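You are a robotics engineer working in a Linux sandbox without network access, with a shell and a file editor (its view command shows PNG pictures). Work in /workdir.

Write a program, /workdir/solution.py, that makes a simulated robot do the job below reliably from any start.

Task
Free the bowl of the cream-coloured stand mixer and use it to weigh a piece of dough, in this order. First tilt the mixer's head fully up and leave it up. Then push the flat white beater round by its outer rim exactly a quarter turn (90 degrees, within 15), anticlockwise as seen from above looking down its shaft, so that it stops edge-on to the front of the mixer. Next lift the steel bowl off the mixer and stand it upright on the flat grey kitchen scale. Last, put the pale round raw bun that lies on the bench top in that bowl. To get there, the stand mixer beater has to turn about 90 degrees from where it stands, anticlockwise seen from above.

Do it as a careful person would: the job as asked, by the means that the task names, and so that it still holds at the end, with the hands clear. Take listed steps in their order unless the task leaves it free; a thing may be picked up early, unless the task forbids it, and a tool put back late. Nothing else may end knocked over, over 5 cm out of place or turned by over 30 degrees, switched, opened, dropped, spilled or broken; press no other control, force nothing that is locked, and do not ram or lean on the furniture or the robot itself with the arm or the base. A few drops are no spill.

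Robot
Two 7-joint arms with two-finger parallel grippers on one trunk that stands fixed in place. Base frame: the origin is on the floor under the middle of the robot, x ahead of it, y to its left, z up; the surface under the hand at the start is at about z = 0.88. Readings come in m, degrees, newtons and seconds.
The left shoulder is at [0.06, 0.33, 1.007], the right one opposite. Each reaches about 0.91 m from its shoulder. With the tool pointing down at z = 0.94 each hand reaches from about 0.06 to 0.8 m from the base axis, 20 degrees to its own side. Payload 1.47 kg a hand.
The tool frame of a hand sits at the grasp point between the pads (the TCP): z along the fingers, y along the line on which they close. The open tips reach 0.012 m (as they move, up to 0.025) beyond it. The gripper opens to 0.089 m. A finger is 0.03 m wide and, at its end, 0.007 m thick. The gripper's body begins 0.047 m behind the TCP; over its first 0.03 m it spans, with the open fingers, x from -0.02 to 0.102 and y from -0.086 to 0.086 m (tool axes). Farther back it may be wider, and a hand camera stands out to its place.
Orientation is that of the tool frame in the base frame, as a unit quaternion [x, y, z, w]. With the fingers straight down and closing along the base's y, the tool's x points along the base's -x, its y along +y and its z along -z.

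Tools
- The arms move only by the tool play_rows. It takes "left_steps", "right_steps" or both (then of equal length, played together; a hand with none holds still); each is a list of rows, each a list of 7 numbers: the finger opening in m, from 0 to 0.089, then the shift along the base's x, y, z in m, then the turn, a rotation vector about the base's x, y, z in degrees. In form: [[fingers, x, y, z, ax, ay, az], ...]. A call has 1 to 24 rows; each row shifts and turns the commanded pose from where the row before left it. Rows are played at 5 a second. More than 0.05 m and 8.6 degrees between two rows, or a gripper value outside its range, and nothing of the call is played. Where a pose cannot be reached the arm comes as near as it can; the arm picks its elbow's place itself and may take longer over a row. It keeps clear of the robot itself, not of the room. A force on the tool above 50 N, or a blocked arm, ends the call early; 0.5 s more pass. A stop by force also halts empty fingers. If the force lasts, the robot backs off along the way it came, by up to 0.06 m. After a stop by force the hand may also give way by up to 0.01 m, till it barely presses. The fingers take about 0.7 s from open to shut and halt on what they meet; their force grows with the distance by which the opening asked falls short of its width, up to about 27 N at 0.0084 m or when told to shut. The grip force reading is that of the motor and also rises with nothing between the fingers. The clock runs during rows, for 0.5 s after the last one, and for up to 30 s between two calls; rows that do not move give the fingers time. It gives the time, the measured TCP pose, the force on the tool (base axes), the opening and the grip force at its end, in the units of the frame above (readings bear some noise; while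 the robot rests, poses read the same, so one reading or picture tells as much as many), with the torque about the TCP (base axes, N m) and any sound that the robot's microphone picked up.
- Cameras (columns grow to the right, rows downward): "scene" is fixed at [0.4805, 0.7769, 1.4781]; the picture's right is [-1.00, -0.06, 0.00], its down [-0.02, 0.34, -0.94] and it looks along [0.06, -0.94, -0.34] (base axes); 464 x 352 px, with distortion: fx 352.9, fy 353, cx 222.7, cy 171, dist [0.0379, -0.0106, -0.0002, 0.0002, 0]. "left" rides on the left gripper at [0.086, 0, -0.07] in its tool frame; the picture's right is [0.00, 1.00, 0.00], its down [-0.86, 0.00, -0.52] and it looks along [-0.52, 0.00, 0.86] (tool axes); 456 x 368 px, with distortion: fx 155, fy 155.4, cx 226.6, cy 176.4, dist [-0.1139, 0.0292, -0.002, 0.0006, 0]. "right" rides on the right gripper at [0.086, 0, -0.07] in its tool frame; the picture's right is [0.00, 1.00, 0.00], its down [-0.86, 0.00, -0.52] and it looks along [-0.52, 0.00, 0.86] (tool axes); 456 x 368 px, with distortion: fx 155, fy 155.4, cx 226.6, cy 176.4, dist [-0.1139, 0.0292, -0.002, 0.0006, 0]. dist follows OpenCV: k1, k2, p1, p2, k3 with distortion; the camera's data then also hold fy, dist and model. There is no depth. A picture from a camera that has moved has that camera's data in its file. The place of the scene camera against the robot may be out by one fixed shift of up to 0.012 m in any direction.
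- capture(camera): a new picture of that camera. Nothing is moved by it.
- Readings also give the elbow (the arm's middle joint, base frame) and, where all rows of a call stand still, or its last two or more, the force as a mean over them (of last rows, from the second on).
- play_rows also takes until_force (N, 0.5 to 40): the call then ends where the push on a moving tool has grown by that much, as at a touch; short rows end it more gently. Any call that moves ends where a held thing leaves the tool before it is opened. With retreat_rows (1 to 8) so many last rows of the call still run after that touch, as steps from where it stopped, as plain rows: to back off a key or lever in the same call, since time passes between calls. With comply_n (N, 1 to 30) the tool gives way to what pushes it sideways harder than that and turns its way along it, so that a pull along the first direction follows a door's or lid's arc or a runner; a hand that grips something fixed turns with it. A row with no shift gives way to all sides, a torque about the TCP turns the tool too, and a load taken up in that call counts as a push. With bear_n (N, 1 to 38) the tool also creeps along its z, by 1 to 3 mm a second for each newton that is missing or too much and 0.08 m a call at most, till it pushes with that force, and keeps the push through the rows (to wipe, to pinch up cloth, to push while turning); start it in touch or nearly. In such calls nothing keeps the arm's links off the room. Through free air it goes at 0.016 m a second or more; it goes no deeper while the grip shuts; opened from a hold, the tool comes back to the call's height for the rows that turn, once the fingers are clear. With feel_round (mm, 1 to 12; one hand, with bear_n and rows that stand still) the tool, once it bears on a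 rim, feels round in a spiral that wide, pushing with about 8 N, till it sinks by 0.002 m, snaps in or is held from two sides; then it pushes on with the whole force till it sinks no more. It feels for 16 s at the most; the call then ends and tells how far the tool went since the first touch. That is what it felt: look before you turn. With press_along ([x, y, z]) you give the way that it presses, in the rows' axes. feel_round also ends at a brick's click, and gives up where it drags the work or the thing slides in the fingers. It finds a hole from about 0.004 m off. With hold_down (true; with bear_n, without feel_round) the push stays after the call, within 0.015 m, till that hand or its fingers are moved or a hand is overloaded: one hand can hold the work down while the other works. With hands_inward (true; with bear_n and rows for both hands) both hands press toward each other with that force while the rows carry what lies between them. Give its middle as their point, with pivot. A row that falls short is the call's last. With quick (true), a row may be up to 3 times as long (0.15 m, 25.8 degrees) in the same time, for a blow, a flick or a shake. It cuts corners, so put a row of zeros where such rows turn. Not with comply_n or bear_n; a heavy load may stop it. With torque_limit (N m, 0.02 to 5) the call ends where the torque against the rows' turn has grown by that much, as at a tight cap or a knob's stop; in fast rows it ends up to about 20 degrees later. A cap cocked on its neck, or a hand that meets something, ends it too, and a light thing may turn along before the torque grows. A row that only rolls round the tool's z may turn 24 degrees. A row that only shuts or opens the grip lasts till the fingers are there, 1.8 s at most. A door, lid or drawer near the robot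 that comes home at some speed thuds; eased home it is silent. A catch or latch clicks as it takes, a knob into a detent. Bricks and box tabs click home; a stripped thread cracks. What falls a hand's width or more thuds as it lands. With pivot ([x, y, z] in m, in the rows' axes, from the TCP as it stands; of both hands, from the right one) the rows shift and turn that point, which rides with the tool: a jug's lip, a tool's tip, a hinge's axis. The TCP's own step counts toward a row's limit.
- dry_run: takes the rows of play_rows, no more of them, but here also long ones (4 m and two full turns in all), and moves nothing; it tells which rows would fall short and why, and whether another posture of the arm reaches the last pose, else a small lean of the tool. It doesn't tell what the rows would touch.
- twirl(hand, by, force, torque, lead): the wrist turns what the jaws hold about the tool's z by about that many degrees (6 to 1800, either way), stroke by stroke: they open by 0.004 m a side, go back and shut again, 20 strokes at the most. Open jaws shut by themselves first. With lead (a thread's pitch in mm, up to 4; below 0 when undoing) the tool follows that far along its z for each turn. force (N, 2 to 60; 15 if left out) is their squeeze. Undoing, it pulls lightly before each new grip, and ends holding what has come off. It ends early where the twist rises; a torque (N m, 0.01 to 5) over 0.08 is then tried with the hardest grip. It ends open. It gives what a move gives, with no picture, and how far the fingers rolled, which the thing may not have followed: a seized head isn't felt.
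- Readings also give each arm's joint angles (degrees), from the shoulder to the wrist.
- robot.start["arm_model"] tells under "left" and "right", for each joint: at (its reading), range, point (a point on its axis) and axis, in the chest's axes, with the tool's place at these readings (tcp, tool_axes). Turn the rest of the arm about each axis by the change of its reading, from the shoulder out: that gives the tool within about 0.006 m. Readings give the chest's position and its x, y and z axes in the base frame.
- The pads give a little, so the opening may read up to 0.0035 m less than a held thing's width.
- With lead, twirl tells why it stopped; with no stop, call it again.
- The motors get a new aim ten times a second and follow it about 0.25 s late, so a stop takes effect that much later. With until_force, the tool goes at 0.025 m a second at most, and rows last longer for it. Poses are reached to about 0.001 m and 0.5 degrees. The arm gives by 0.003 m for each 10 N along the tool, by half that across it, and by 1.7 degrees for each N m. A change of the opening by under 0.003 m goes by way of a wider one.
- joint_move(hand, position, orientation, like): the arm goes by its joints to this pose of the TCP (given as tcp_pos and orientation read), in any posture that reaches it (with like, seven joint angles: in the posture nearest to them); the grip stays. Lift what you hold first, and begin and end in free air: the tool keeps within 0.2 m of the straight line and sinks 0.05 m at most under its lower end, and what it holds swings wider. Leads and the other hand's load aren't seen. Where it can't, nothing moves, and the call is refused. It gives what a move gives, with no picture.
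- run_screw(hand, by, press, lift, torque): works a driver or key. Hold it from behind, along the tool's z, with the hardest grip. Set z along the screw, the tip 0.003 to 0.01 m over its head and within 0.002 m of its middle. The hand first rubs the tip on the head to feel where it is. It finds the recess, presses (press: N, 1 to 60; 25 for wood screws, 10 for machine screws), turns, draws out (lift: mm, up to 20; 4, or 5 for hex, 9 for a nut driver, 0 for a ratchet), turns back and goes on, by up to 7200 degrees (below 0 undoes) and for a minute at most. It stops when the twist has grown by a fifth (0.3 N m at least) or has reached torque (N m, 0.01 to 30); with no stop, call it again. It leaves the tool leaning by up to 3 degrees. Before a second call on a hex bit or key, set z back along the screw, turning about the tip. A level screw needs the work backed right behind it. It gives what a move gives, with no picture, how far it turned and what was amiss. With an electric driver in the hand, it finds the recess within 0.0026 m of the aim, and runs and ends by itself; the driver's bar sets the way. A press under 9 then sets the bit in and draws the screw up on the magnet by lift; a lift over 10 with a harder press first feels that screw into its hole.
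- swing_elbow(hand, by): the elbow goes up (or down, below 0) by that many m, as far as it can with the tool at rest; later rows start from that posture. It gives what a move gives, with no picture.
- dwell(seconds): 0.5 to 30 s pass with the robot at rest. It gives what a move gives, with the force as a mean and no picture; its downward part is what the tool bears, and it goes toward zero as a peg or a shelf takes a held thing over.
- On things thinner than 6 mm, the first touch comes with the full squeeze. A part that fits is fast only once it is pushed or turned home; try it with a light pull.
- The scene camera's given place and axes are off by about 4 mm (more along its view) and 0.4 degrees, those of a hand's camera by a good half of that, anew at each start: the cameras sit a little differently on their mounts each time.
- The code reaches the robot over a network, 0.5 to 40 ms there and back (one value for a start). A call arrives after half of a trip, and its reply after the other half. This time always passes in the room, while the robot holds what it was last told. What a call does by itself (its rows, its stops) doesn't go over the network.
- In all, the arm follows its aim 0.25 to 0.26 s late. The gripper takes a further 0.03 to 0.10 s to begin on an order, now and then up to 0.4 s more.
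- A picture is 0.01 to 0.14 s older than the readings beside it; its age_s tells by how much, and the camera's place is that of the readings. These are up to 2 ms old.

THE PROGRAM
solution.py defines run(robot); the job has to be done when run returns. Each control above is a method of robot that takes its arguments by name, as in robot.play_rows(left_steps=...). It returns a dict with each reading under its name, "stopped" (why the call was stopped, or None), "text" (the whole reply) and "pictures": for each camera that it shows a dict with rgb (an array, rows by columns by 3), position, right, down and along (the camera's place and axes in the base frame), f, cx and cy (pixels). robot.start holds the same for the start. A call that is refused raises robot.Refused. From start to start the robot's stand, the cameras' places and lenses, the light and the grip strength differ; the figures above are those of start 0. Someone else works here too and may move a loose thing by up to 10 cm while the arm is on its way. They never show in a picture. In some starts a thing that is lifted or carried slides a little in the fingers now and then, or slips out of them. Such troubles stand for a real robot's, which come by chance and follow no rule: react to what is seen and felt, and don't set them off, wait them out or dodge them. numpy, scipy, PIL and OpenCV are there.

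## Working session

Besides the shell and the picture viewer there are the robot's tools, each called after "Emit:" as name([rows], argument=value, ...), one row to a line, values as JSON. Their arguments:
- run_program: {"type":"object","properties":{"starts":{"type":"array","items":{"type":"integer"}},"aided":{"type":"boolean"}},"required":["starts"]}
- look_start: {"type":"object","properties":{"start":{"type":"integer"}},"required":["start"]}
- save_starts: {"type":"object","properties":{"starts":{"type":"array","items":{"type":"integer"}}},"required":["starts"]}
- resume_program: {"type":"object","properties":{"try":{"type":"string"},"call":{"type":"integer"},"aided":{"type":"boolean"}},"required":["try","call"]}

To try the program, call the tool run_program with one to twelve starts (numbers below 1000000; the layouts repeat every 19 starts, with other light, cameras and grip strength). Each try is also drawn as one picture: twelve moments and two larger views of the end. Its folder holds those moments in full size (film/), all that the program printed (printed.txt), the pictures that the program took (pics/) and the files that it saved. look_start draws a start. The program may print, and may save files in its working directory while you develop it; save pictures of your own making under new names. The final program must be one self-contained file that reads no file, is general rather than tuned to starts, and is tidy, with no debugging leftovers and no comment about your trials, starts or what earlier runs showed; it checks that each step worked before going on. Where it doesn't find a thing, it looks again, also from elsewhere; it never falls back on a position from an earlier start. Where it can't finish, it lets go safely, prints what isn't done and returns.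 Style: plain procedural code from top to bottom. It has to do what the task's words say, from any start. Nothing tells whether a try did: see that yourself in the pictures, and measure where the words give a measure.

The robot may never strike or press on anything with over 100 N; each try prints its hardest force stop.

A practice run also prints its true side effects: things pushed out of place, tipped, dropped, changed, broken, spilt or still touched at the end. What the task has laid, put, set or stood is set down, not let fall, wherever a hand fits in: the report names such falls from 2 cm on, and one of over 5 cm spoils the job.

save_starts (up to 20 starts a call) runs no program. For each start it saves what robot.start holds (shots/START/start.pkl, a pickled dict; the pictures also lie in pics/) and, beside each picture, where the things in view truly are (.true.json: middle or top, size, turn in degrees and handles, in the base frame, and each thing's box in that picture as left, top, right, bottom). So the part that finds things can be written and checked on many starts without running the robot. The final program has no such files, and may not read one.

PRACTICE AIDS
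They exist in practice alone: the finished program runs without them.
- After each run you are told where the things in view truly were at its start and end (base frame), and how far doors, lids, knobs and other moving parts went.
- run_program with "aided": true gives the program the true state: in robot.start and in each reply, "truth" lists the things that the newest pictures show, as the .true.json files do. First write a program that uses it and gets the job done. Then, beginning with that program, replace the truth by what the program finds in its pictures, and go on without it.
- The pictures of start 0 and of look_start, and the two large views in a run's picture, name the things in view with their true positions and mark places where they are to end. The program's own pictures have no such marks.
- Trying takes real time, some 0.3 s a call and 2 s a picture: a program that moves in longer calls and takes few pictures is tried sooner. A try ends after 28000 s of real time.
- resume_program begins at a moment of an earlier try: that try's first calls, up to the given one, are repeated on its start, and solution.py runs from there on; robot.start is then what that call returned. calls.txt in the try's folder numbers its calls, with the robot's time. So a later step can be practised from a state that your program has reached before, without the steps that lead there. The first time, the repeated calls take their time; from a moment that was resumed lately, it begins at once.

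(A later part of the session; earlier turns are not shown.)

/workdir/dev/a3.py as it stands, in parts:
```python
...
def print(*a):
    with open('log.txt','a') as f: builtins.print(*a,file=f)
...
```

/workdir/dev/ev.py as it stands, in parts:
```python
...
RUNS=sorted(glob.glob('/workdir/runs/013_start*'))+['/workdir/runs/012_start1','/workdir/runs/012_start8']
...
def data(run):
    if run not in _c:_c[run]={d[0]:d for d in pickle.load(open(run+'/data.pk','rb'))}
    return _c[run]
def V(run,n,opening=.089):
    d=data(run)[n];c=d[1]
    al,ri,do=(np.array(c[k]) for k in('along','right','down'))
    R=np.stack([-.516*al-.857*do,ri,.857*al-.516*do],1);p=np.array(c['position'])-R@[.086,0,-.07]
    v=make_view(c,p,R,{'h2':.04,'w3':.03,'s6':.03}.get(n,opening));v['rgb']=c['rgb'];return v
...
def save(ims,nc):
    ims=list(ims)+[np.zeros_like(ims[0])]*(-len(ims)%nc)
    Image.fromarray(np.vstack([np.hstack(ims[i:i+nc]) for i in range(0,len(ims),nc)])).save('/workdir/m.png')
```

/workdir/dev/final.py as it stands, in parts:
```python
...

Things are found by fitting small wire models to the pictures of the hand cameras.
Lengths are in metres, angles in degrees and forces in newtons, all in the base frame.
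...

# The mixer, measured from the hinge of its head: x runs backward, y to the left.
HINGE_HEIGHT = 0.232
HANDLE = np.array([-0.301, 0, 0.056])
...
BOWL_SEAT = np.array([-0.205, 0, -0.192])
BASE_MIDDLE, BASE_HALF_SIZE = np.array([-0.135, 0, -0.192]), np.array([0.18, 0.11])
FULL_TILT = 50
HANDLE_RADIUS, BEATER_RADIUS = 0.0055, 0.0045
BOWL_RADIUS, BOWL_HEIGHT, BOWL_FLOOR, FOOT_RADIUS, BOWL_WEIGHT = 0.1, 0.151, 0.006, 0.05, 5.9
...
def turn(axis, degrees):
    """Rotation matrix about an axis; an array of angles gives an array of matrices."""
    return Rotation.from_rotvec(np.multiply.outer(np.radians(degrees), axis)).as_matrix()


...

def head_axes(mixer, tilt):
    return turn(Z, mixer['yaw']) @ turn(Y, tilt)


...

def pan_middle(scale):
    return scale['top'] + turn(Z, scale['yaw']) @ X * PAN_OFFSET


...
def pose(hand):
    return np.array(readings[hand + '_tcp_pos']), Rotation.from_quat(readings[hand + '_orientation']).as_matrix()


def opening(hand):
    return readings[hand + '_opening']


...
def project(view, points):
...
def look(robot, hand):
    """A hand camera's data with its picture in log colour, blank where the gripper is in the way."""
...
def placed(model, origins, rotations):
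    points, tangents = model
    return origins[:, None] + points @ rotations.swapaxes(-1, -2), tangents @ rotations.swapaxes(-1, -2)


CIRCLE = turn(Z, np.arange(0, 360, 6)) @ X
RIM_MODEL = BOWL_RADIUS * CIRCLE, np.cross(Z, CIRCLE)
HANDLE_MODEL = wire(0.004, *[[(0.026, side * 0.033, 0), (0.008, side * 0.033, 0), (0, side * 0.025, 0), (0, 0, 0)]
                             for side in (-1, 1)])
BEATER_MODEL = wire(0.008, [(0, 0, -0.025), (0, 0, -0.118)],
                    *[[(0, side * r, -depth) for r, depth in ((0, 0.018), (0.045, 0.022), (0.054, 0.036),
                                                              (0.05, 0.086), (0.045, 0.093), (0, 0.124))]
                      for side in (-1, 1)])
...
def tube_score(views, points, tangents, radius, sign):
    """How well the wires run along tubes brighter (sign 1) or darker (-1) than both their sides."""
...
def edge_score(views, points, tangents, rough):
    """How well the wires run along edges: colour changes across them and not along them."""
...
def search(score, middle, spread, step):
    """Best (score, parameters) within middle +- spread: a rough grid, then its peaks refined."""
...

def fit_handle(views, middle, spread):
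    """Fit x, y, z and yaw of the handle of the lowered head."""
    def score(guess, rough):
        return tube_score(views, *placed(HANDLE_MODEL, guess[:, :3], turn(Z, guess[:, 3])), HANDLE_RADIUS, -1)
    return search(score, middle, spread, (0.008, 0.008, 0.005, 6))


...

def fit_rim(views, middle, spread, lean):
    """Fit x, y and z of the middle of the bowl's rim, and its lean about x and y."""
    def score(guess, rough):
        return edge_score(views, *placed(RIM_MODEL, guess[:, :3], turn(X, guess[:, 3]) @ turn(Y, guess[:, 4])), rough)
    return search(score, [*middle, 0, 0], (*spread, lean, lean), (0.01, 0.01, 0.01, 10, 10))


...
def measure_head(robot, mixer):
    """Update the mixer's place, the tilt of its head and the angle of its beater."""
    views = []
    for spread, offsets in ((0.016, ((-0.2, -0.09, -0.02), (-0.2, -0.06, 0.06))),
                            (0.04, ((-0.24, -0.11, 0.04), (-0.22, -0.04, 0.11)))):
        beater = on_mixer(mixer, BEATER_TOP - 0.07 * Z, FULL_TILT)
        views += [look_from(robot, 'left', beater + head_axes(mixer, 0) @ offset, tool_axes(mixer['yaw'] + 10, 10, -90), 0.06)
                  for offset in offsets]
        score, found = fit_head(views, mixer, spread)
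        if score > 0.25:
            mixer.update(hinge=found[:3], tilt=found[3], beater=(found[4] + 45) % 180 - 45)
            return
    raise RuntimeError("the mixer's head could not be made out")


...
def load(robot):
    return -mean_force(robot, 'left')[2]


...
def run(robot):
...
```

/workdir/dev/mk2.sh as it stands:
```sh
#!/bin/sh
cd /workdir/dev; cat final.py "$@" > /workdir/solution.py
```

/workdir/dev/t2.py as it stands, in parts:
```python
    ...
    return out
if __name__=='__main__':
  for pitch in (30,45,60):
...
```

```bash
cd /workdir; grep -v "swing_head\|mean_force" runs/018_start0/log.txt | cut -c1-190 | sed 's/  */ /g' | awk 'NR<=48'; echo ....; grep "fit_" runs/018_start1/log.txt runs/018_start2/log.txt | cut -c6-150;  grep "turn_beater" runs/018_start1/log.txt | cut -c1-200
```

```text
 find_mixer move l t 2.7 [0.46 0.219 1.252] F [0.1, 0.1, 0.5] op 0.0889 0.0 [86, -51, -29, 119, -62, 82, -124] | -0.0 0.0 [[0.75, 0.122, 0.996], 0, -90.0] [0.45, -0.2, 0.904]
 look 00_find_mixer
 find_mixer move l t 6.0 [0.46 0.218 1.261] F [-0.3, 0.3, 0.7] op 0.0889 0.1 [66, -50, -17, 138, -86, 67, -7] | -0.0 0.0 [[0.75, 0.122, 0.996], 0, -90.0] [0.45, -0.2, 0.904]
 look 01_find_mixer
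* find_mixer fit_handle 1.1s (0.84, array([0.6727, 0.1395, 1.1566, 0. ]))
 find_mixer move l t 8.4 [0.54 0.197 1.219] F [-0.5, -0.7, 0.1] op 0.0598 0.0 [68, -35, -29, 132, -95, 57, 2] | -0.0 0.0 [[0.75, 0.122, 0.996], 0, -90.0] [0.45, -0.2, 0.904]
 look 02_find_mixer
 find_mixer move l t 9.8 [0.545 0.19 1.109] F [-0.7, -0.5, 0.4] op 0.0598 0.0 [67, -26, -32, 145, -120, 60, 34] | -0.0 0.0 [[0.75, 0.122, 0.996], 0, -90.0] [0.45, -0.2, 0.904]
 look 03_find_mixer
 find_mixer move l t 11.2 [0.57 0.116 1.172] F [0.3, 0.5, 0.6] op 0.0598 0.1 [71, -15, -29, 129, -108, 59, 26] | -0.0 0.0 [[0.75, 0.122, 0.996], 0, -90.0] [0.45, -0.2, 0.904]
 look 04_find_mixer
* find_mixer fit_handle 0.4s (0.87, array([ 0.6572, 0.1375, 1.166 , -2.4375]))
 raise_head move l t 12.6 [0.587 0.126 1.172] F [0.2, -0.1, -0.6] op 0.04 0.0 [69, -16, -32, 128, -112, 53, 27] | -0.0 0.0 [[0.75, 0.122, 0.996], 0, -90.0] [0.45, -0.2, 0.904]
 raise_head move l t 15.7 [0.644 0.136 1.167] F [-0.2, 1.1, -0.2] op 0.04 0.0 [66, -5, -37, 119, -114, 43, 32] | -0.0 0.0 [[0.75, 0.122, 0.996], 0, -90.0] [0.45, -0.2, 0.904]
 raise_head set_fingers l t 17.4 [0.644 0.136 1.169] F [2.3, 0.0, 3.2] op 0.0109 27.1 [66, -5, -37, 119, -114, 43, 32] | -0.0 -0.0 [[0.75, 0.122, 0.996], 0, -90.0] [0.45, -0.2, 0.904]
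 MOVED stand mixer speed dial [0.905, 0.067, 1.168] [0.912, 0.067, 1.173] None
 MOVED stand mixer speed dial [0.912, 0.067, 1.173] [0.92, 0.067, 1.179] None
 MOVED stand mixer speed dial [0.921, 0.067, 1.179] [0.93, 0.067, 1.183] None
 MOVED stand mixer speed dial [0.93, 0.067, 1.183] [0.941, 0.067, 1.186] None
 MOVED stand mixer speed dial [0.941, 0.067, 1.186] [0.951, 0.067, 1.187] None
 MOVED stand mixer speed dial [0.951, 0.067, 1.187] [0.96, 0.067, 1.187] None
 raise_head set_fingers l t 59.4 [0.8 0.136 1.377] F [-1.5, 0.7, 2.4] op 0.0243 0.0 [44, 31, -44, 60, -96, 18, 26] | 50.0 0.0 [[0.75, 0.122, 0.996], 0, -90.0] [0.45, -0.2, 0.904]
 raise_head move l t 60.9 [0.745 0.125 1.363] F [1.1, -0.3, -0.1] op 0.0243 0.0 [58, 18, -46, 78, -109, 27, 34] | 50.0 0.0 [[0.75, 0.122, 0.996], 0, -90.0] [0.45, -0.2, 0.904]
 measure_head move l t 63.0 [0.591 0.149 1.161] F [0.4, 0.3, -0.5] op 0.0595 0.1 [70, -19, -37, 130, -111, 47, 23] | 50.0 0.0 [[0.75, 0.122, 0.996], 0, -90.0] [0.45, -0.2, 0.904]
 look 05_measure_head
 measure_head move l t 64.3 [0.595 0.177 1.242] F [-1.3, -0.5, -0.8] op 0.0595 0.0 [70, -25, -37, 123, -102, 45, 6] | 50.0 0.0 [[0.75, 0.122, 0.996], 0, -90.0] [0.45, -0.2, 0.904]
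 look 06_measure_head
* measure_head fit_head 2.1s (0.87, array([ 0.9557, 0.1312, 1.11 , 49.8047, 1.4062]))
 turn_beater move l t 67.8 [0.649 0.2 1.148] F [-0.6, -0.4, 0.2] op 0.0 21.5 [73, -13, -54, 127, -144, 39, 49] | 50.0 0.0 [[0.75, 0.122, 0.996], 0, -90.0] [0.45, -0.2, 0.904]
 turn_beater move l t 71.4 [0.724 0.201 1.149] F [0.2, -0.9, 0.2] op 0.0 21.5 [67, 12, -57, 107, -151, 24, 73] | 50.0 0.0 [[0.75, 0.122, 0.996], 0, -90.0] [0.45, -0.2, 0.904]
 turn_beater move l t 77.6 [0.682 0.161 1.219] F [0.2, -1.2, -0.5] op 0.0 22.1 [73, -4, -54, 110, -130, 28, 41] | 49.9 87.4 [[0.75, 0.122, 0.996], 0, -90.0] [0.45, -0.2, 0.904]
 turn_beater move l t 78.8 [0.681 0.176 1.219] F [0.4, 1.0, 0.2] op 0.0 22.3 [78, -6, -59, 111, -132, 28, 40] | 49.9 87.4 [[0.75, 0.122, 0.996], 0, -90.0] [0.45, -0.2, 0.904]
 turn_beater move l t 80.5 [0.592 0.175 1.219] F [1.2, -0.4, -0.3] op 0.0 22.0 [71, -28, -41, 130, -128, 44, 25] | 49.9 87.4 [[0.75, 0.122, 0.996], 0, -90.0] [0.45, -0.2, 0.904]
 measure_head move l t 81.6 [0.59 0.153 1.161] F [0.6, 0.0, 0.4] op 0.06 0.0 [74, -21, -40, 130, -112, 48, 22] | 49.9 87.4 [[0.75, 0.122, 0.996], 0, -90.0] [0.45, -0.2, 0.904]
 look 07_measure_head
 measure_head move l t 82.9 [0.591 0.184 1.243] F [0.9, 1.1, -0.2] op 0.06 0.0 [72, -28, -38, 124, -104, 47, 6] | 49.9 87.4 [[0.75, 0.122, 0.996], 0, -90.0] [0.45, -0.2, 0.904]
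 look 08_measure_head
* measure_head fit_head 2.2s (0.7, array([ 0.956 , 0.1309, 1.11 , 49.7656, 89.0625]))
 turn_beater move l t 86.7 [0.46 0.267 1.26 ] F [0.4, 0.3, -0.2] op 0.0399 0.0 [60, -60, -21, 145, -94, 59, -10] | 49.9 87.4 [[0.75, 0.122, 0.996], 0, -90.0] [0.45, -0.2, 0.904]
 find_scale move r t 91.6 [ 0.456 -0.239 1.146] F [1.1, -0.1, 0.0] op 0.0887 0.0 [68, -18, -44, 100, -13, 94, -156] | 49.9 87.4 [[0.75, 0.122, 0.996], 0, -90.0] [0.45, -0.2, 0.904]
 look 09_find_scale
* find_scale fit_scale 1.4s (0.74, array([ 0.4409, 0.0116, 0.896 , -0.25 ]))
 find_bowl move l t 94.7 [0.629 0.17 1.202] F [0.4, 1.2, 0.7] op 0.0399 0.0 [137, -20, -101, 78, -33, 77, -147] | 49.9 87.4 [[0.75, 0.122, 0.996], 0, -90.0] [0.45, -0.2, 0.904]
 look 10_find_bowl
 find_bowl move l t 96.2 [0.668 0.239 1.163] F [-0.6, -0.8, -0.5] op 0.0399 0.1 [131, -24, -103, 81, -34, 70, -152] | 49.9 87.4 [[0.75, 0.122, 0.996], 0, -90.0] [0.45, -0.2, 0.904]
 look 11_find_bowl
* find_bowl fit_rim 1.2s (0.64, array([0.7521, 0.1422, 1.0658, 0.625 , 0.9375]))
 grasp_bowl move l t 98.7 [0.736 0.239 1.101] F [0.5, -0.2, -0.2] op 0.0399 0.1 [147, -37, -114, 72, -46, 69, -150] | 49.9 87.4 [[0.75, 0.122, 0.996], 0, -90.0] [0.45, -0.2, 0.904]
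....
018_start1/log.txt:* find_mixer fit_handle 1.1s (0.82, array([0.7085, 0.1403, 1.1658, 0.    ]))
018_start1/log.txt:* find_mixer fit_handle 0.3s (0.9, array([ 0.7045,  0.1405,  1.1671, -5.0625]))
018_start1/log.txt:* measure_head fit_head 2.1s (0.6, array([ 1.0028,  0.1242,  1.1111, 49.7266,  2.3438]))
018_start1/log.txt:* measure_head fit_head 1.9s (0.39, array([  1.0051,   0.1254,   1.1111,  46.5234, 105.4688]))
018_start2/log.txt:* find_mixer fit_handle 1.1s (0.74, array([0.6685, 0.19  , 1.1613, 0.    ]))
018_start2/log.txt:* find_mixer fit_handle 0.5s (0.9, array([ 0.6562,  0.189 ,  1.168 , -3.    ]))
018_start2/log.txt:* measure_head fit_head 2.0s (0.81, array([ 0.9546,  0.1802,  1.112 , 49.9219,  2.3438]))
018_start2/log.txt:* measure_head fit_head 2.0s (0.64, array([ 0.9556,  0.1805,  1.112 , 49.8047, 87.6562]))
018_start2/log.txt:* find_scale fit_scale 1.1s (0.76, array([ 0.4422,  0.0584,  0.898 , -0.75  ]))
018_start2/log.txt:* find_bowl fit_rim 1.1s (0.65, array([ 0.7549,  0.1894,  1.0666, -0.3125,  0.    ]))
018_start2/log.txt:* find_scale fit_scale 0.3s (0.67, array([ 0.4425,  0.0575,  0.898 , -1.    ]))
018_start2/log.txt:* find_scale fit_scale 0.4s (0.68, array([ 0.4422,  0.0578,  0.898 , -1.    ]))
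018_start2/log.txt:* find_scale fit_scale 0.4s (0.65, array([ 0.4422,  0.0584,  0.898 , -0.5   ]))
018_start2/log.txt:* find_scale fit_scale 0.2s (0.56, array([ 0.4428,  0.0575,  0.898 , -1.25  ]))
018_start2/log.txt:* find_bowl fit_rim 1.0s (0.66, array([0.4658, 0.0562, 1.0444, 1.5625, 1.25  ]))
018_start2/log.txt:* find_bun fit_bun 0.1s (0.98, array([ 0.4495, -0.1507,  0.9045]))
018_start2/log.txt:* pick_bun fit_bun 0.0s (0.9, array([ 0.4485, -0.1487,  0.9045]))
018_start2/log.txt:* pick_bun fit_bun 0.0s (0.82, array([ 0.448 , -0.15  ,  0.9045]))
018_start2/log.txt:* look_into_bowl fit_rim 0.1s (0.6, array([0.4686, 0.0602, 1.0444, 0.    , 0.    ]))
018_start2/log.txt:* look_into_bowl fit_bun 0.0s (0.51, array([0.4611, 0.055 , 0.9239]))
  turn_beater move l t 69.8 [0.702 0.206 1.152] F [0.4, 0.4, 0.8] op 0.0003 18.4 [73, 5, -61, 113, -155, 26, 72]  | 50.0 0.0 [[0.8, 0.122, 0.996], 0, -90.0] [0.5, -0.2, 0.904]
  turn_beater move l t 73.3 [0.77  0.206 1.149] F [-0.4, 0.2, -0.4] op 0.0003 18.3 [56, 24, -53, 94, -164, 18, 93]  | 50.0 0.0 [[0.8, 0.122, 0.996], 0, -90.0] [0.5, -0.2, 0.904]
  turn_beater move l t 79.6 [0.73  0.167 1.22 ] F [0.3, -0.6, -0.3] op 0.0003 19.0 [75, 18, -69, 94, -147, 10, 74]  | 49.9 81.3 [[0.8, 0.122, 0.996], 0, -90.0] [0.5, -0.2, 0.904]
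  turn_beater move l t 80.7 [0.732 0.182 1.22 ] F [-0.2, 0.0, 0.3] op 0.0003 18.9 [73, 16, -67, 94, -150, 11, 76]  | 49.9 81.4 [[0.8, 0.122, 0.996], 0, -90.0] [0.5, -0.2, 0.904]
  turn_beater move l t 82.5 [0.642 0.184 1.219] F [-0.5, 0.6, -0.2] op 0.0003 18.7 [128, 21, -120, 113, -153, 11, 82]  | 49.9 81.4 [[0.8, 0.122, 0.996], 0, -90.0] [0.5, -0.2, 0.904]
```

```bash
cd /workdir; grep -n "" runs/018_start2/log.txt | sed -n '/pick_bun\|find_bun/,$p' | cut -c1-420 | sed 's/  */ /g; s/| [0-9.]* [0-9.]* /| /'
```

```text
145: find_bun move r t 169.1 [ 0.437 -0.24 1.16 ] F [-0.4, -0.1, 0.1] op 0.089 0.1 [66, -21, -40, 100, -14, 96, -154] | [[0.465, 0.039, 0.973], 0, -84.0] [0.45, -0.15, 0.904]
146: look 18_find_bun
147:* find_bun fit_bun 0.1s (0.98, array([ 0.4495, -0.1507, 0.9045]))
148:* bun_grasp_axes in_reach 0.0s True
149: pick_bun move r t 171.6 [ 0.449 -0.151 1.105] F [-0.8, -1.1, 0.2] op 0.089 0.0 [128, -54, -60, 100, -47, 107, -176] | [[0.465, 0.039, 0.973], 0, -84.0] [0.45, -0.15, 0.904]
150: pick_bun move r t 177.1 [ 0.449 -0.149 0.984] F [-0.5, -0.1, 0.5] op 0.089 0.1 [125, -66, -67, 118, -58, 97, -170] | [[0.465, 0.039, 0.973], 0, -84.0] [0.45, -0.15, 0.904]
151: look 19_pick_bun
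152:* pick_bun fit_bun 0.0s (0.9, array([ 0.4485, -0.1487, 0.9045]))
153: pick_bun move r t 179.3 [ 0.449 -0.15 0.95 ] F [-0.6, 0.1, -0.4] op 0.089 0.0 [124, -68, -70, 122, -61, 94, -169] | [[0.465, 0.039, 0.973], 0, -84.0] [0.45, -0.15, 0.904]
154: look 20_pick_bun
155:* pick_bun fit_bun 0.0s (0.82, array([ 0.448 , -0.15 , 0.9045]))
156: pick_bun move r t 181.7 [ 0.448 -0.15 0.908] F [0.1, -1.0, 0.6] op 0.089 0.1 [124, -71, -74, 125, -65, 91, -168] | [[0.465, 0.039, 0.973], 0, -84.0] [0.45, -0.15, 0.904]
157: pick_bun set_fingers r t 183.4 [ 0.448 -0.15 0.909] F [-0.5, 0.0, 0.4] op 0.0546 3.3 [124, -70, -74, 125, -65, 91, -168] | [[0.465, 0.039, 0.973], 0, -84.0] [0.449, -0.15, 0.903]
158: pick_bun move r t 184.8 [ 0.448 -0.15 0.938] F [0.1, 0.2, -1.3] op 0.0543 2.3 [124, -69, -71, 123, -62, 94, -169] | [[0.465, 0.039, 0.973], 0, -84.0] [0.448, -0.15, 0.931]
159: look 21_holds_bun
160:* pick_bun holds_bun 0.0s True
161: pick_bun move r t 186.9 [ 0.45 -0.15 1.105] F [1.0, 0.1, -1.7] op 0.0543 1.7 [130, -57, -59, 99, -49, 110, -174] | [[0.465, 0.039, 0.973], 0, -84.0] [0.451, -0.15, 1.098]
162: look 22_holds_bun
163:* pick_bun holds_bun 0.0s True
164: look_into_bowl move r t 189.4 [0.481 0.002 1.165] F [-0.6, 0.1, 0.2] op 0.0543 0.8 [174, -37, -97, 59, -40, 110, -111] | [[0.465, 0.039, 0.973], 0, -84.0] [0.481, 0.001, 1.158]
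165: look 23_look_into_bowl
166:* look_into_bowl fit_rim 0.1s (0.6, array([0.4686, 0.0602, 1.0444, 0. , 0. ]))
167:* look_into_bowl fit_bun 0.0s (0.51, array([0.4611, 0.055 , 0.9239]))
168: look 24_holds_bun
169:* move_bun holds_bun 0.0s True
170: EXC 5.6, -45.3, -89.7, 61.2, -46.1, 109.6, -90.6]
171:right_elbow: [0.2713, -0.2942, 1.2101]
172:right hand out of reach, approached as far as the arm can: row 3 (row 3: joint 1 at its end (1 is at the shoulder); short by 0.018 m and 5.0 degrees)
173:right joints allow a turn about the tool's z of: [260.0, -80.0]
174:chest position: [0.0001, 0.0, 1.0071]
175:chest axes: [[1.0, 0.0, 0.0], [0.0, 1.0, 0.0], [0.0, 0.0, 1.0]]
176: lay_bun move r t 190.7 [0.477 0.032 1.132] F [0.4, -0.7, -0.6] op 0.0543 1.4 [176, -45, -90, 61, -46, 110, -91] | [[0.465, 0.039, 0.973], 0, -84.0] [0.477, 0.031, 1.125]
177: let_go move r t 196.9 [0.476 0.032 1.001] F [-0.9, -0.9, -0.4] op 0.0543 1.4 [162, -52, -89, 88, -50, 92, -84] STOP stopped in row 4 (right hand): the force on the tool changed by as muc | [[0.465, 0.039, 0.973], 0, -84.0] [0.476, 0.032, 0.994]
178: let_go set_fingers l t 198.4 [0.35 0.331 1.23 ] F [0.4, -0.6, -0.3] op 0.0621 0.1 [67, -60, -21, 117, -38, 101, -141] | [[0.465, 0.039, 0.973], 0, -84.0] [0.476, 0.032, 0.994]
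179:* let_go in_reach 0.0s True
180: let_go move l t 201.5 [0.324 0.331 1.286] F [-0.1, 0.0, -1.2] op 0.0621 0.0 [66, -54, -17, 105, -35, 108, -143] | [[0.465, 0.039, 0.973], 0, -84.0] [0.476, 0.032, 0.993]
181: let_go set_fingers r t 203.0 [0.476 0.032 1.001] F [0.6, 1.2, 0.2] op 0.0762 0.1 [163, -52, -89, 88, -50, 92, -84] | [[0.465, 0.039, 0.973], 0, -85.0] [0.471, 0.029, 0.935]
182:* let_go in_reach 0.0s True
183: let_go move r t 206.1 [0.478 0.03 1.062] F [0.3, -0.1, -0.1] op 0.0762 0.0 [165, -49, -87, 79, -47, 98, -87] | [[0.465, 0.039, 0.973], 0, -85.0] [0.471, 0.029, 0.935]
```

```bash
cd /workdir/dev; cat > ev2.py <<'EOF'
import pickle,glob,time,sys
import final
from final import *
from PIL import Image
np.set_printoptions(precision=4,suppress=True,linewidth=180)
class Fake:
    def __init__(s,d):s.d=d
    def capture(s,camera):
        (p,R),o=s.d[3];return {'pictures':{camera:s.d[1]},camera+'_tcp_pos':p,camera+'_orientation':Rotation.from_matrix(R).as_quat(),camera+'_opening':o}
def views(run):
    out=[]
    for d in pickle.load(open(run+'/data.pk','rb')):
        v=look(Fake(d),'left');v['name']=d[0];v['truth']=d[2];v['hand']=d[3];out.append(v)
    return out
def off(run):
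    return np.array([[0,0,0],[.05,0,0],[0,.05,0]][int(run.split('start')[1])%19%3])
def T(v,name):
    t=[t for t in v['truth'] or [] if t['name']==name and 'centre' in t]
    return t[0] if t else None
def draw(v,pts=(),sc=1):
    im=v['rgb'].copy()
    im=cv2.resize(im,None,fx=sc,fy=sc,interpolation=cv2.INTER_CUBIC)
    for P in pts:
        u,w=project(v,np.asarray(P).reshape(-1,3))
        for a,b in zip(u,w):cv2.circle(im,(int((a+.5)*sc),int((b+.5)*sc)),1,(0,255,0),-1)
    cv2.putText(im,v['name'],(3,12),0,.45,(0,255,0))
    return im
def save(ims,nc):
    ims=list(ims)+[np.zeros_like(ims[0])]*(-len(ims)%nc)
    Image.fromarray(np.vstack([np.hstack(ims[i:i+nc]) for i in range(0,len(ims),nc)])).save('/workdir/m.png')
if __name__=='__main__':
    vs=views(sys.argv[1]);sel=[int(x) for x in sys.argv[2].split(',')] if len(sys.argv)>2 else range(len(vs))
    save([draw(vs[i]) for i in sel],4)
EOF
cat > e_y.py <<'EOF'
from ev2 import *
import ev
sets=[(r,views(r)[2:5]) for r in sorted(glob.glob('/workdir/runs/018_*'))]+[(r,[ev.V(r,n) for n in('h0','h1','h2')]) for r in ev.RUNS]
for r,vs in sets:
    h=np.array([.654,.14,1.168])+off(r)
    s,p=fit_handle(vs,[*(h+[.01,0,.003]),0],(.032,.016,.01,24))
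    line=f'{r[-11:]} {s:.2f} {((p[:3]-h)*1000).round(1)} {p[3]:.1f}'
    for rad in(.1,.098):
        def score(g,rough):
            R=turn(Z,g[:,3])
            rim=placed((rad*CIRCLE,RIM_MODEL[1]),g[:,:3]+R@(BOWL_SEAT-HANDLE+BOWL_HEIGHT*Z),R)
            return (tube_score(vs,*placed(HANDLE_MODEL,g[:,:3],R),HANDLE_RADIUS,-1)+edge_score(vs,*rim,rough))/2
        s,q=search(score,[*(h+[.01,0,.003]),2],(.032,.016,.01,24),(.008,.008,.005,4))
        line+=f' | {s:.2f} {((q[:3]-h)*1000).round(1)} {q[3]:.1f}'
    print(line)
EOF
python e_y.py; python ev2.py /workdir/runs/018_start1 0,1,2,3,4,5,7,8
```

```text
/018_start0 0.87 [ 3.  -2.5 -2.2] -2.8 | 0.65 [ 5.8 -3.  -2.3] 1.8 | 0.65 [ 3.5 -3.5 -3.1] 2.2
/018_start1 0.90 [ 0.2  0.3 -0.9] -5.1 | 0.67 [ 2.8 -1.3 -1.2] 1.0 | 0.66 [ 0.8 -1.5 -0.9] 0.9
/018_start2 0.90 [ 2.2 -1.   0. ] -3.0 | 0.66 [ 4.5 -1.8 -0.8] 1.1 | 0.65 [ 2.8 -0.3 -1.1] -1.0
/013_start0 0.77 [ 6.   0.8 -2.2] 3.9 | 0.57 [ 1.2  1.8 -2.5] -1.9 | 0.56 [ 2.5  1.5 -2.6] -0.9
013_start10 0.74 [1.8 3.3 0.3] -12.8 | 0.55 [-0.5 -1.8  0.8] -1.1 | 0.53 [ 0.8 -1.   1. ] -0.8
013_start11 0.75 [ 2.7  2.3 -1.8] -14.2 | 0.57 [ 2.2 -1.  -2. ] -2.0 | 0.56 [ 0.8 -1.3 -1.1] -1.1
013_start12 0.74 [-1.5 -1.5 -0.6] -1.5 | 0.56 [-1.  -1.5 -0.4] -1.2 | 0.54 [-2.8 -2.5 -0.8] -0.4
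013_start13 0.77 [2.  7.5 0. ] -13.9 | 0.57 [3.5 2.8 0.2] -0.9 | 0.56 [1.5 2.3 0.2] -0.5
/013_start2 0.76 [ 3.8  3.  -0.8] -2.4 | 0.56 [ 0.   0.8 -0.4] -0.4 | 0.55 [ 1.   3.5 -0.3] -1.0
/013_start3 0.78 [4.2 7.  2.7] -6.0 | 0.57 [2.8 2.5 3.5] 0.2 | 0.56 [1.  2.5 3.3] 0.5
/013_start4 0.73 [-1.8  2.  -3.7] -7.7 | 0.55 [-3.2  0.3 -3.7] -2.2 | 0.53 [-2.7  2.  -3.2] -2.6
/013_start5 0.77 [0.5 3.8 0.2] -7.3 | 0.56 [ 2.5  3.  -0.1] -0.8 | 0.56 [-0.   2.5  0.2] -1.0
/013_start6 0.75 [-0.7  3.   0.2] -6.6 | 0.56 [1.3 2.8 0.7] -2.0 | 0.55 [-1.2  0.3  0.7] -0.4
/013_start7 0.75 [ 7.5 -3.3  1.6] 10.7 | 0.55 [1.2 0.3 2.8] -1.1 | 0.54 [-0.8 -0.8  2.5] -0.4
/013_start9 0.81 [3.8 5.3 0.3] -0.6 | 0.61 [3.7 5.3 0. ] -1.1 | 0.60 [1.5 5.5 0.2] -0.5
/012_start1 0.75 [-0.5  3.8 -0.8] -6.9 | 0.57 [-1.5  2.  -1.1] -1.5 | 0.56 [ 0.2  1.5 -1.2] -0.4
/012_start8 0.75 [ 6.  -3.5 -0.8] 12.0 | 0.57 [ 2.2  1.3 -0.4] -1.1 | 0.56 [ 1.5  0.8 -0.3] -0.9
```

View /workdir/m.png

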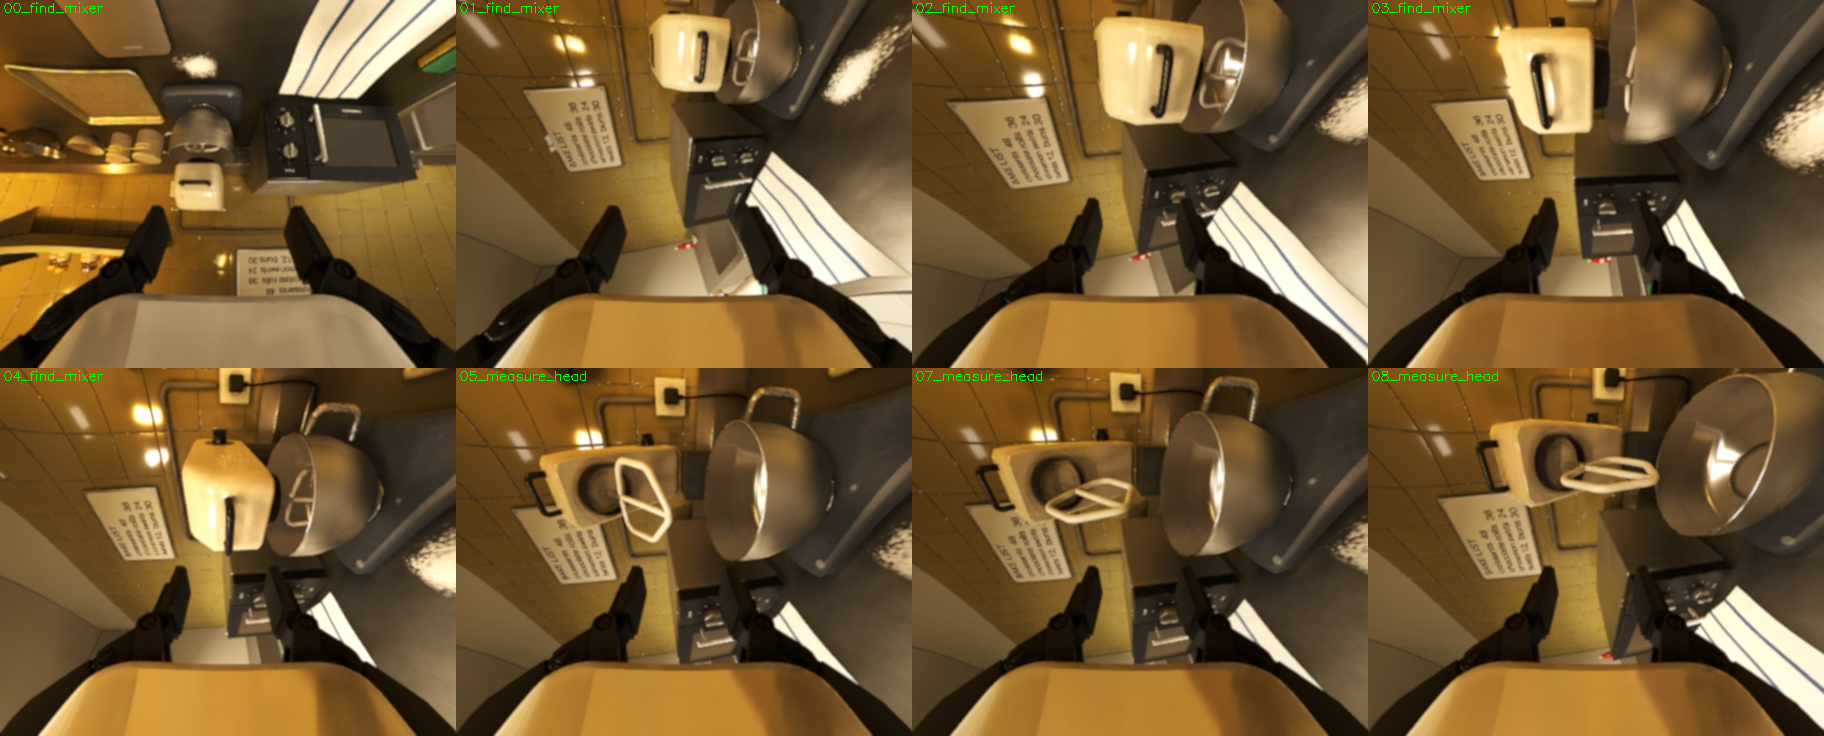

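```bash
cd /workdir/dev; python - <<'EOF'
s=open('final.py').read()
a=s.index('# The mixer, measured');b=s.index('FULL_TILT = 50')
s=s[:a]+'''# The mixer, measured from the seat of its bowl with the head down: x runs backward, y to the left.
SEAT_HEIGHT = 0.04
HINGE = np.array([0.205, 0, 0.192])
HANDLE = np.array([-0.096, 0, 0.248])
BEATER_TOP = np.array([0, 0, 0.148])
BASE_MIDDLE, BASE_HALF_SIZE = np.array([0.07, 0, 0]), np.array([0.18, 0.11])
'''+s[b:]
a=s.index('def head_axes');b=s.index('def pan_middle')
s=s[:a]+'''def mixer_axes(mixer, tilt=0):
    return turn(Z, mixer['yaw']) @ turn(Y, tilt)


def on_mixer(mixer, point, tilt=0):
    """Where a point of the mixer is; a point of its head swings about the hinge with the tilt."""
    return mixer['seat'] + mixer_axes(mixer) @ HINGE + mixer_axes(mixer, tilt) @ (point - HINGE)


def bench_height(mixer):
    return mixer['seat'][2] - SEAT_HEIGHT


'''+s[b:]
a=s.index('def fit_handle');b=s.index('def fit_rim')
s=s[:a]+'''def fit_mixer(views, middle, spread):
    """Fit x, y and z of the bowl's seat, the mixer's yaw, its head's tilt and its beater's angle."""
    def score(guess, rough):
        mixer, tilt = {'seat': guess[:, :3], 'yaw': guess[:, 3]}, guess[:, 4]
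        head = mixer_axes(mixer, tilt)
        total = tube_score(views, *placed(HANDLE_MODEL, on_mixer(mixer, HANDLE, tilt), head), HANDLE_RADIUS, -1)
        total += edge_score(views, *placed(RIM_MODEL, mixer['seat'] + BOWL_HEIGHT * Z, mixer_axes(mixer)), rough)
        if not tilt.any():
            return total / 2
        beater = placed(BEATER_MODEL, on_mixer(mixer, BEATER_TOP, tilt), head @ turn(Z, guess[:, 5]))
        return (total + 2 * tube_score(views, *beater, BEATER_RADIUS, 1)) / 4
    return search(score, middle, spread, (0.008, 0.008, 0.005, 4, 1.25, 10))


'''+s[b:]
s=s.replace('head_axes(mixer, 0)','mixer_axes(mixer)').replace('head_axes','mixer_axes')
open('final.py','w').write(s)
EOF
cat > e_y2.py <<'EOF'
from ev2 import *
import ev
sets=[]
for r in sorted(glob.glob('/workdir/runs/018_*')):
    v=views(r);sets.append((r,v[:2],v[2:5],v[5:7],v[7:9],[0,T(v[7],'stand mixer beater')['now']]))
for r in ev.RUNS[:8]:
    g=lambda *ns:[ev.V(r,n) for n in ns]
    sets.append((r,g('m0','m1'),g('h0','h1','h2'),g('b1','b2'),g('b4','b5'),[0,ev.T(r,'b5','stand mixer beater')['now']]))
for r,sv,cl,up1,up2,tr in sets:
    o=np.array([.75,.14,.92])+off(r);t=time.time()
    s0,p=fit_mixer(sv,(.78,.16,.92,0,0,0),(.18,.24,.015,0,0,0))
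    line=f'{r[-8:]} {s0:.2f} {((p[:3]-o)*1000).round().astype(int)} {time.time()-t:.1f}s'
    s,p=fit_mixer(cl,p,(.024,.024,.01,20,0,0))
    line+=f' | {s:.2f} {((p[:3]-o)*1000).round().astype(int)} {p[3]:.1f}'
    true_b=on_mixer({'seat':o,'yaw':0},BEATER_TOP-.088*Z,50)
    for vs,a in zip((up1,up2),tr):
        t=time.time()
        s,q=fit_mixer(vs,(*p[:4],25,45),(.008,.008,0,1,26,90))
        b=on_mixer({'seat':q[:3],'yaw':q[3]},BEATER_TOP-.088*Z,q[4])
        line+=f' | {s:.2f} {((b-true_b)*1000).round().astype(int)} y{q[3]:.1f} t{q[4]:.1f} b{(q[5]-a+90)%180-90:.1f} {time.time()-t:.1f}s'
    print(line)
EOF
python e_y2.py
```

```text
8_start0 0.62 [11  1 -9] 2.8s | 0.65 [ 6  0 -2] 1.8 | 0.84 [ 1 -1 -2] y0.0 t50.0 b0.3 3.6s | 0.68 [ 1  0 -2] y-0.6 t50.0 b0.1 3.8s
8_start1 0.55 [ 8  1 -3] 3.1s | 0.67 [ 3  0 -1] 0.9 | 0.77 [-2  1 -1] y-0.6 t50.1 b0.9 3.3s | 0.63 [-2  1 -1] y0.0 t50.1 b-0.2 3.6s
8_start2 0.55 [13  0 -7] 2.9s | 0.66 [ 4  0 -1] 1.2 | 0.78 [0 2 0] y-1.4 t50.2 b1.6 3.5s | 0.62 [1 2 0] y-1.2 t50.1 b0.5 3.4s
3_start0 0.40 [ 5  0 -6] 3.0s | 0.56 [ 4 -2 -3] -1.9 | 0.74 [ 2 -1 -2] y-0.2 t50.3 b0.9 3.6s | 0.53 [ 2 -2 -1] y1.2 t50.5 b-0.5 4.2s
_start10 0.36 [14 -4 -5] 3.1s | 0.55 [ 3 -4  1] -1.4 | 0.71 [-1 -3  1] y-0.1 t50.1 b0.9 4.2s | 0.53 [ 0 -3  2] y0.1 t50.4 b-0.4 4.3s
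_start11 0.58 [ 8 -2 -6] 2.9s | 0.57 [ 3 -4 -2] -2.2 | 0.73 [-1 -4 -1] y-0.5 t50.1 b0.6 4.1s | 0.54 [ 0 -4  0] y-0.4 t50.4 b-0.2 4.3s
_start12 0.36 [-5 -2  1] 3.5s | 0.56 [-1 -4  0] -1.4 | 0.73 [-5 -2  0] y-0.1 t50.0 b0.3 3.8s | 0.54 [-4 -3  1] y0.9 t50.4 b-0.1 3.8s
_start13 0.41 [ 9 -1 -2] 3.0s | 0.57 [3 2 0] -0.9 | 0.72 [-1 -1  0] y1.2 t50.0 b0.0 4.4s | 0.51 [3 1 1] y0.8 t50.3 b-0.8 3.9s
3_start2 0.56 [10  1 -6] 4.2s | 0.56 [3 2 0] -1.0 | 0.72 [1 1 0] y0.1 t50.0 b0.6 4.0s | 0.51 [1 1 1] y0.2 t50.3 b-0.5 4.1s
3_start3 0.34 [-2  1  4] 2.7s | 0.57 [3 3 3] 0.2 | 0.71 [0 3 3] y-0.5 t50.0 b1.2 3.8s | 0.50 [-1  3  4] y0.1 t50.3 b0.7 3.7s
3_start4 0.38 [-2 -2 -2] 3.1s | 0.55 [-3 -4 -4] -2.2 | 0.71 [-4 -2 -3] y0.2 t50.2 b0.6 3.8s | 0.52 [-3 -2 -1] y0.4 t50.6 b0.1 3.7s
```

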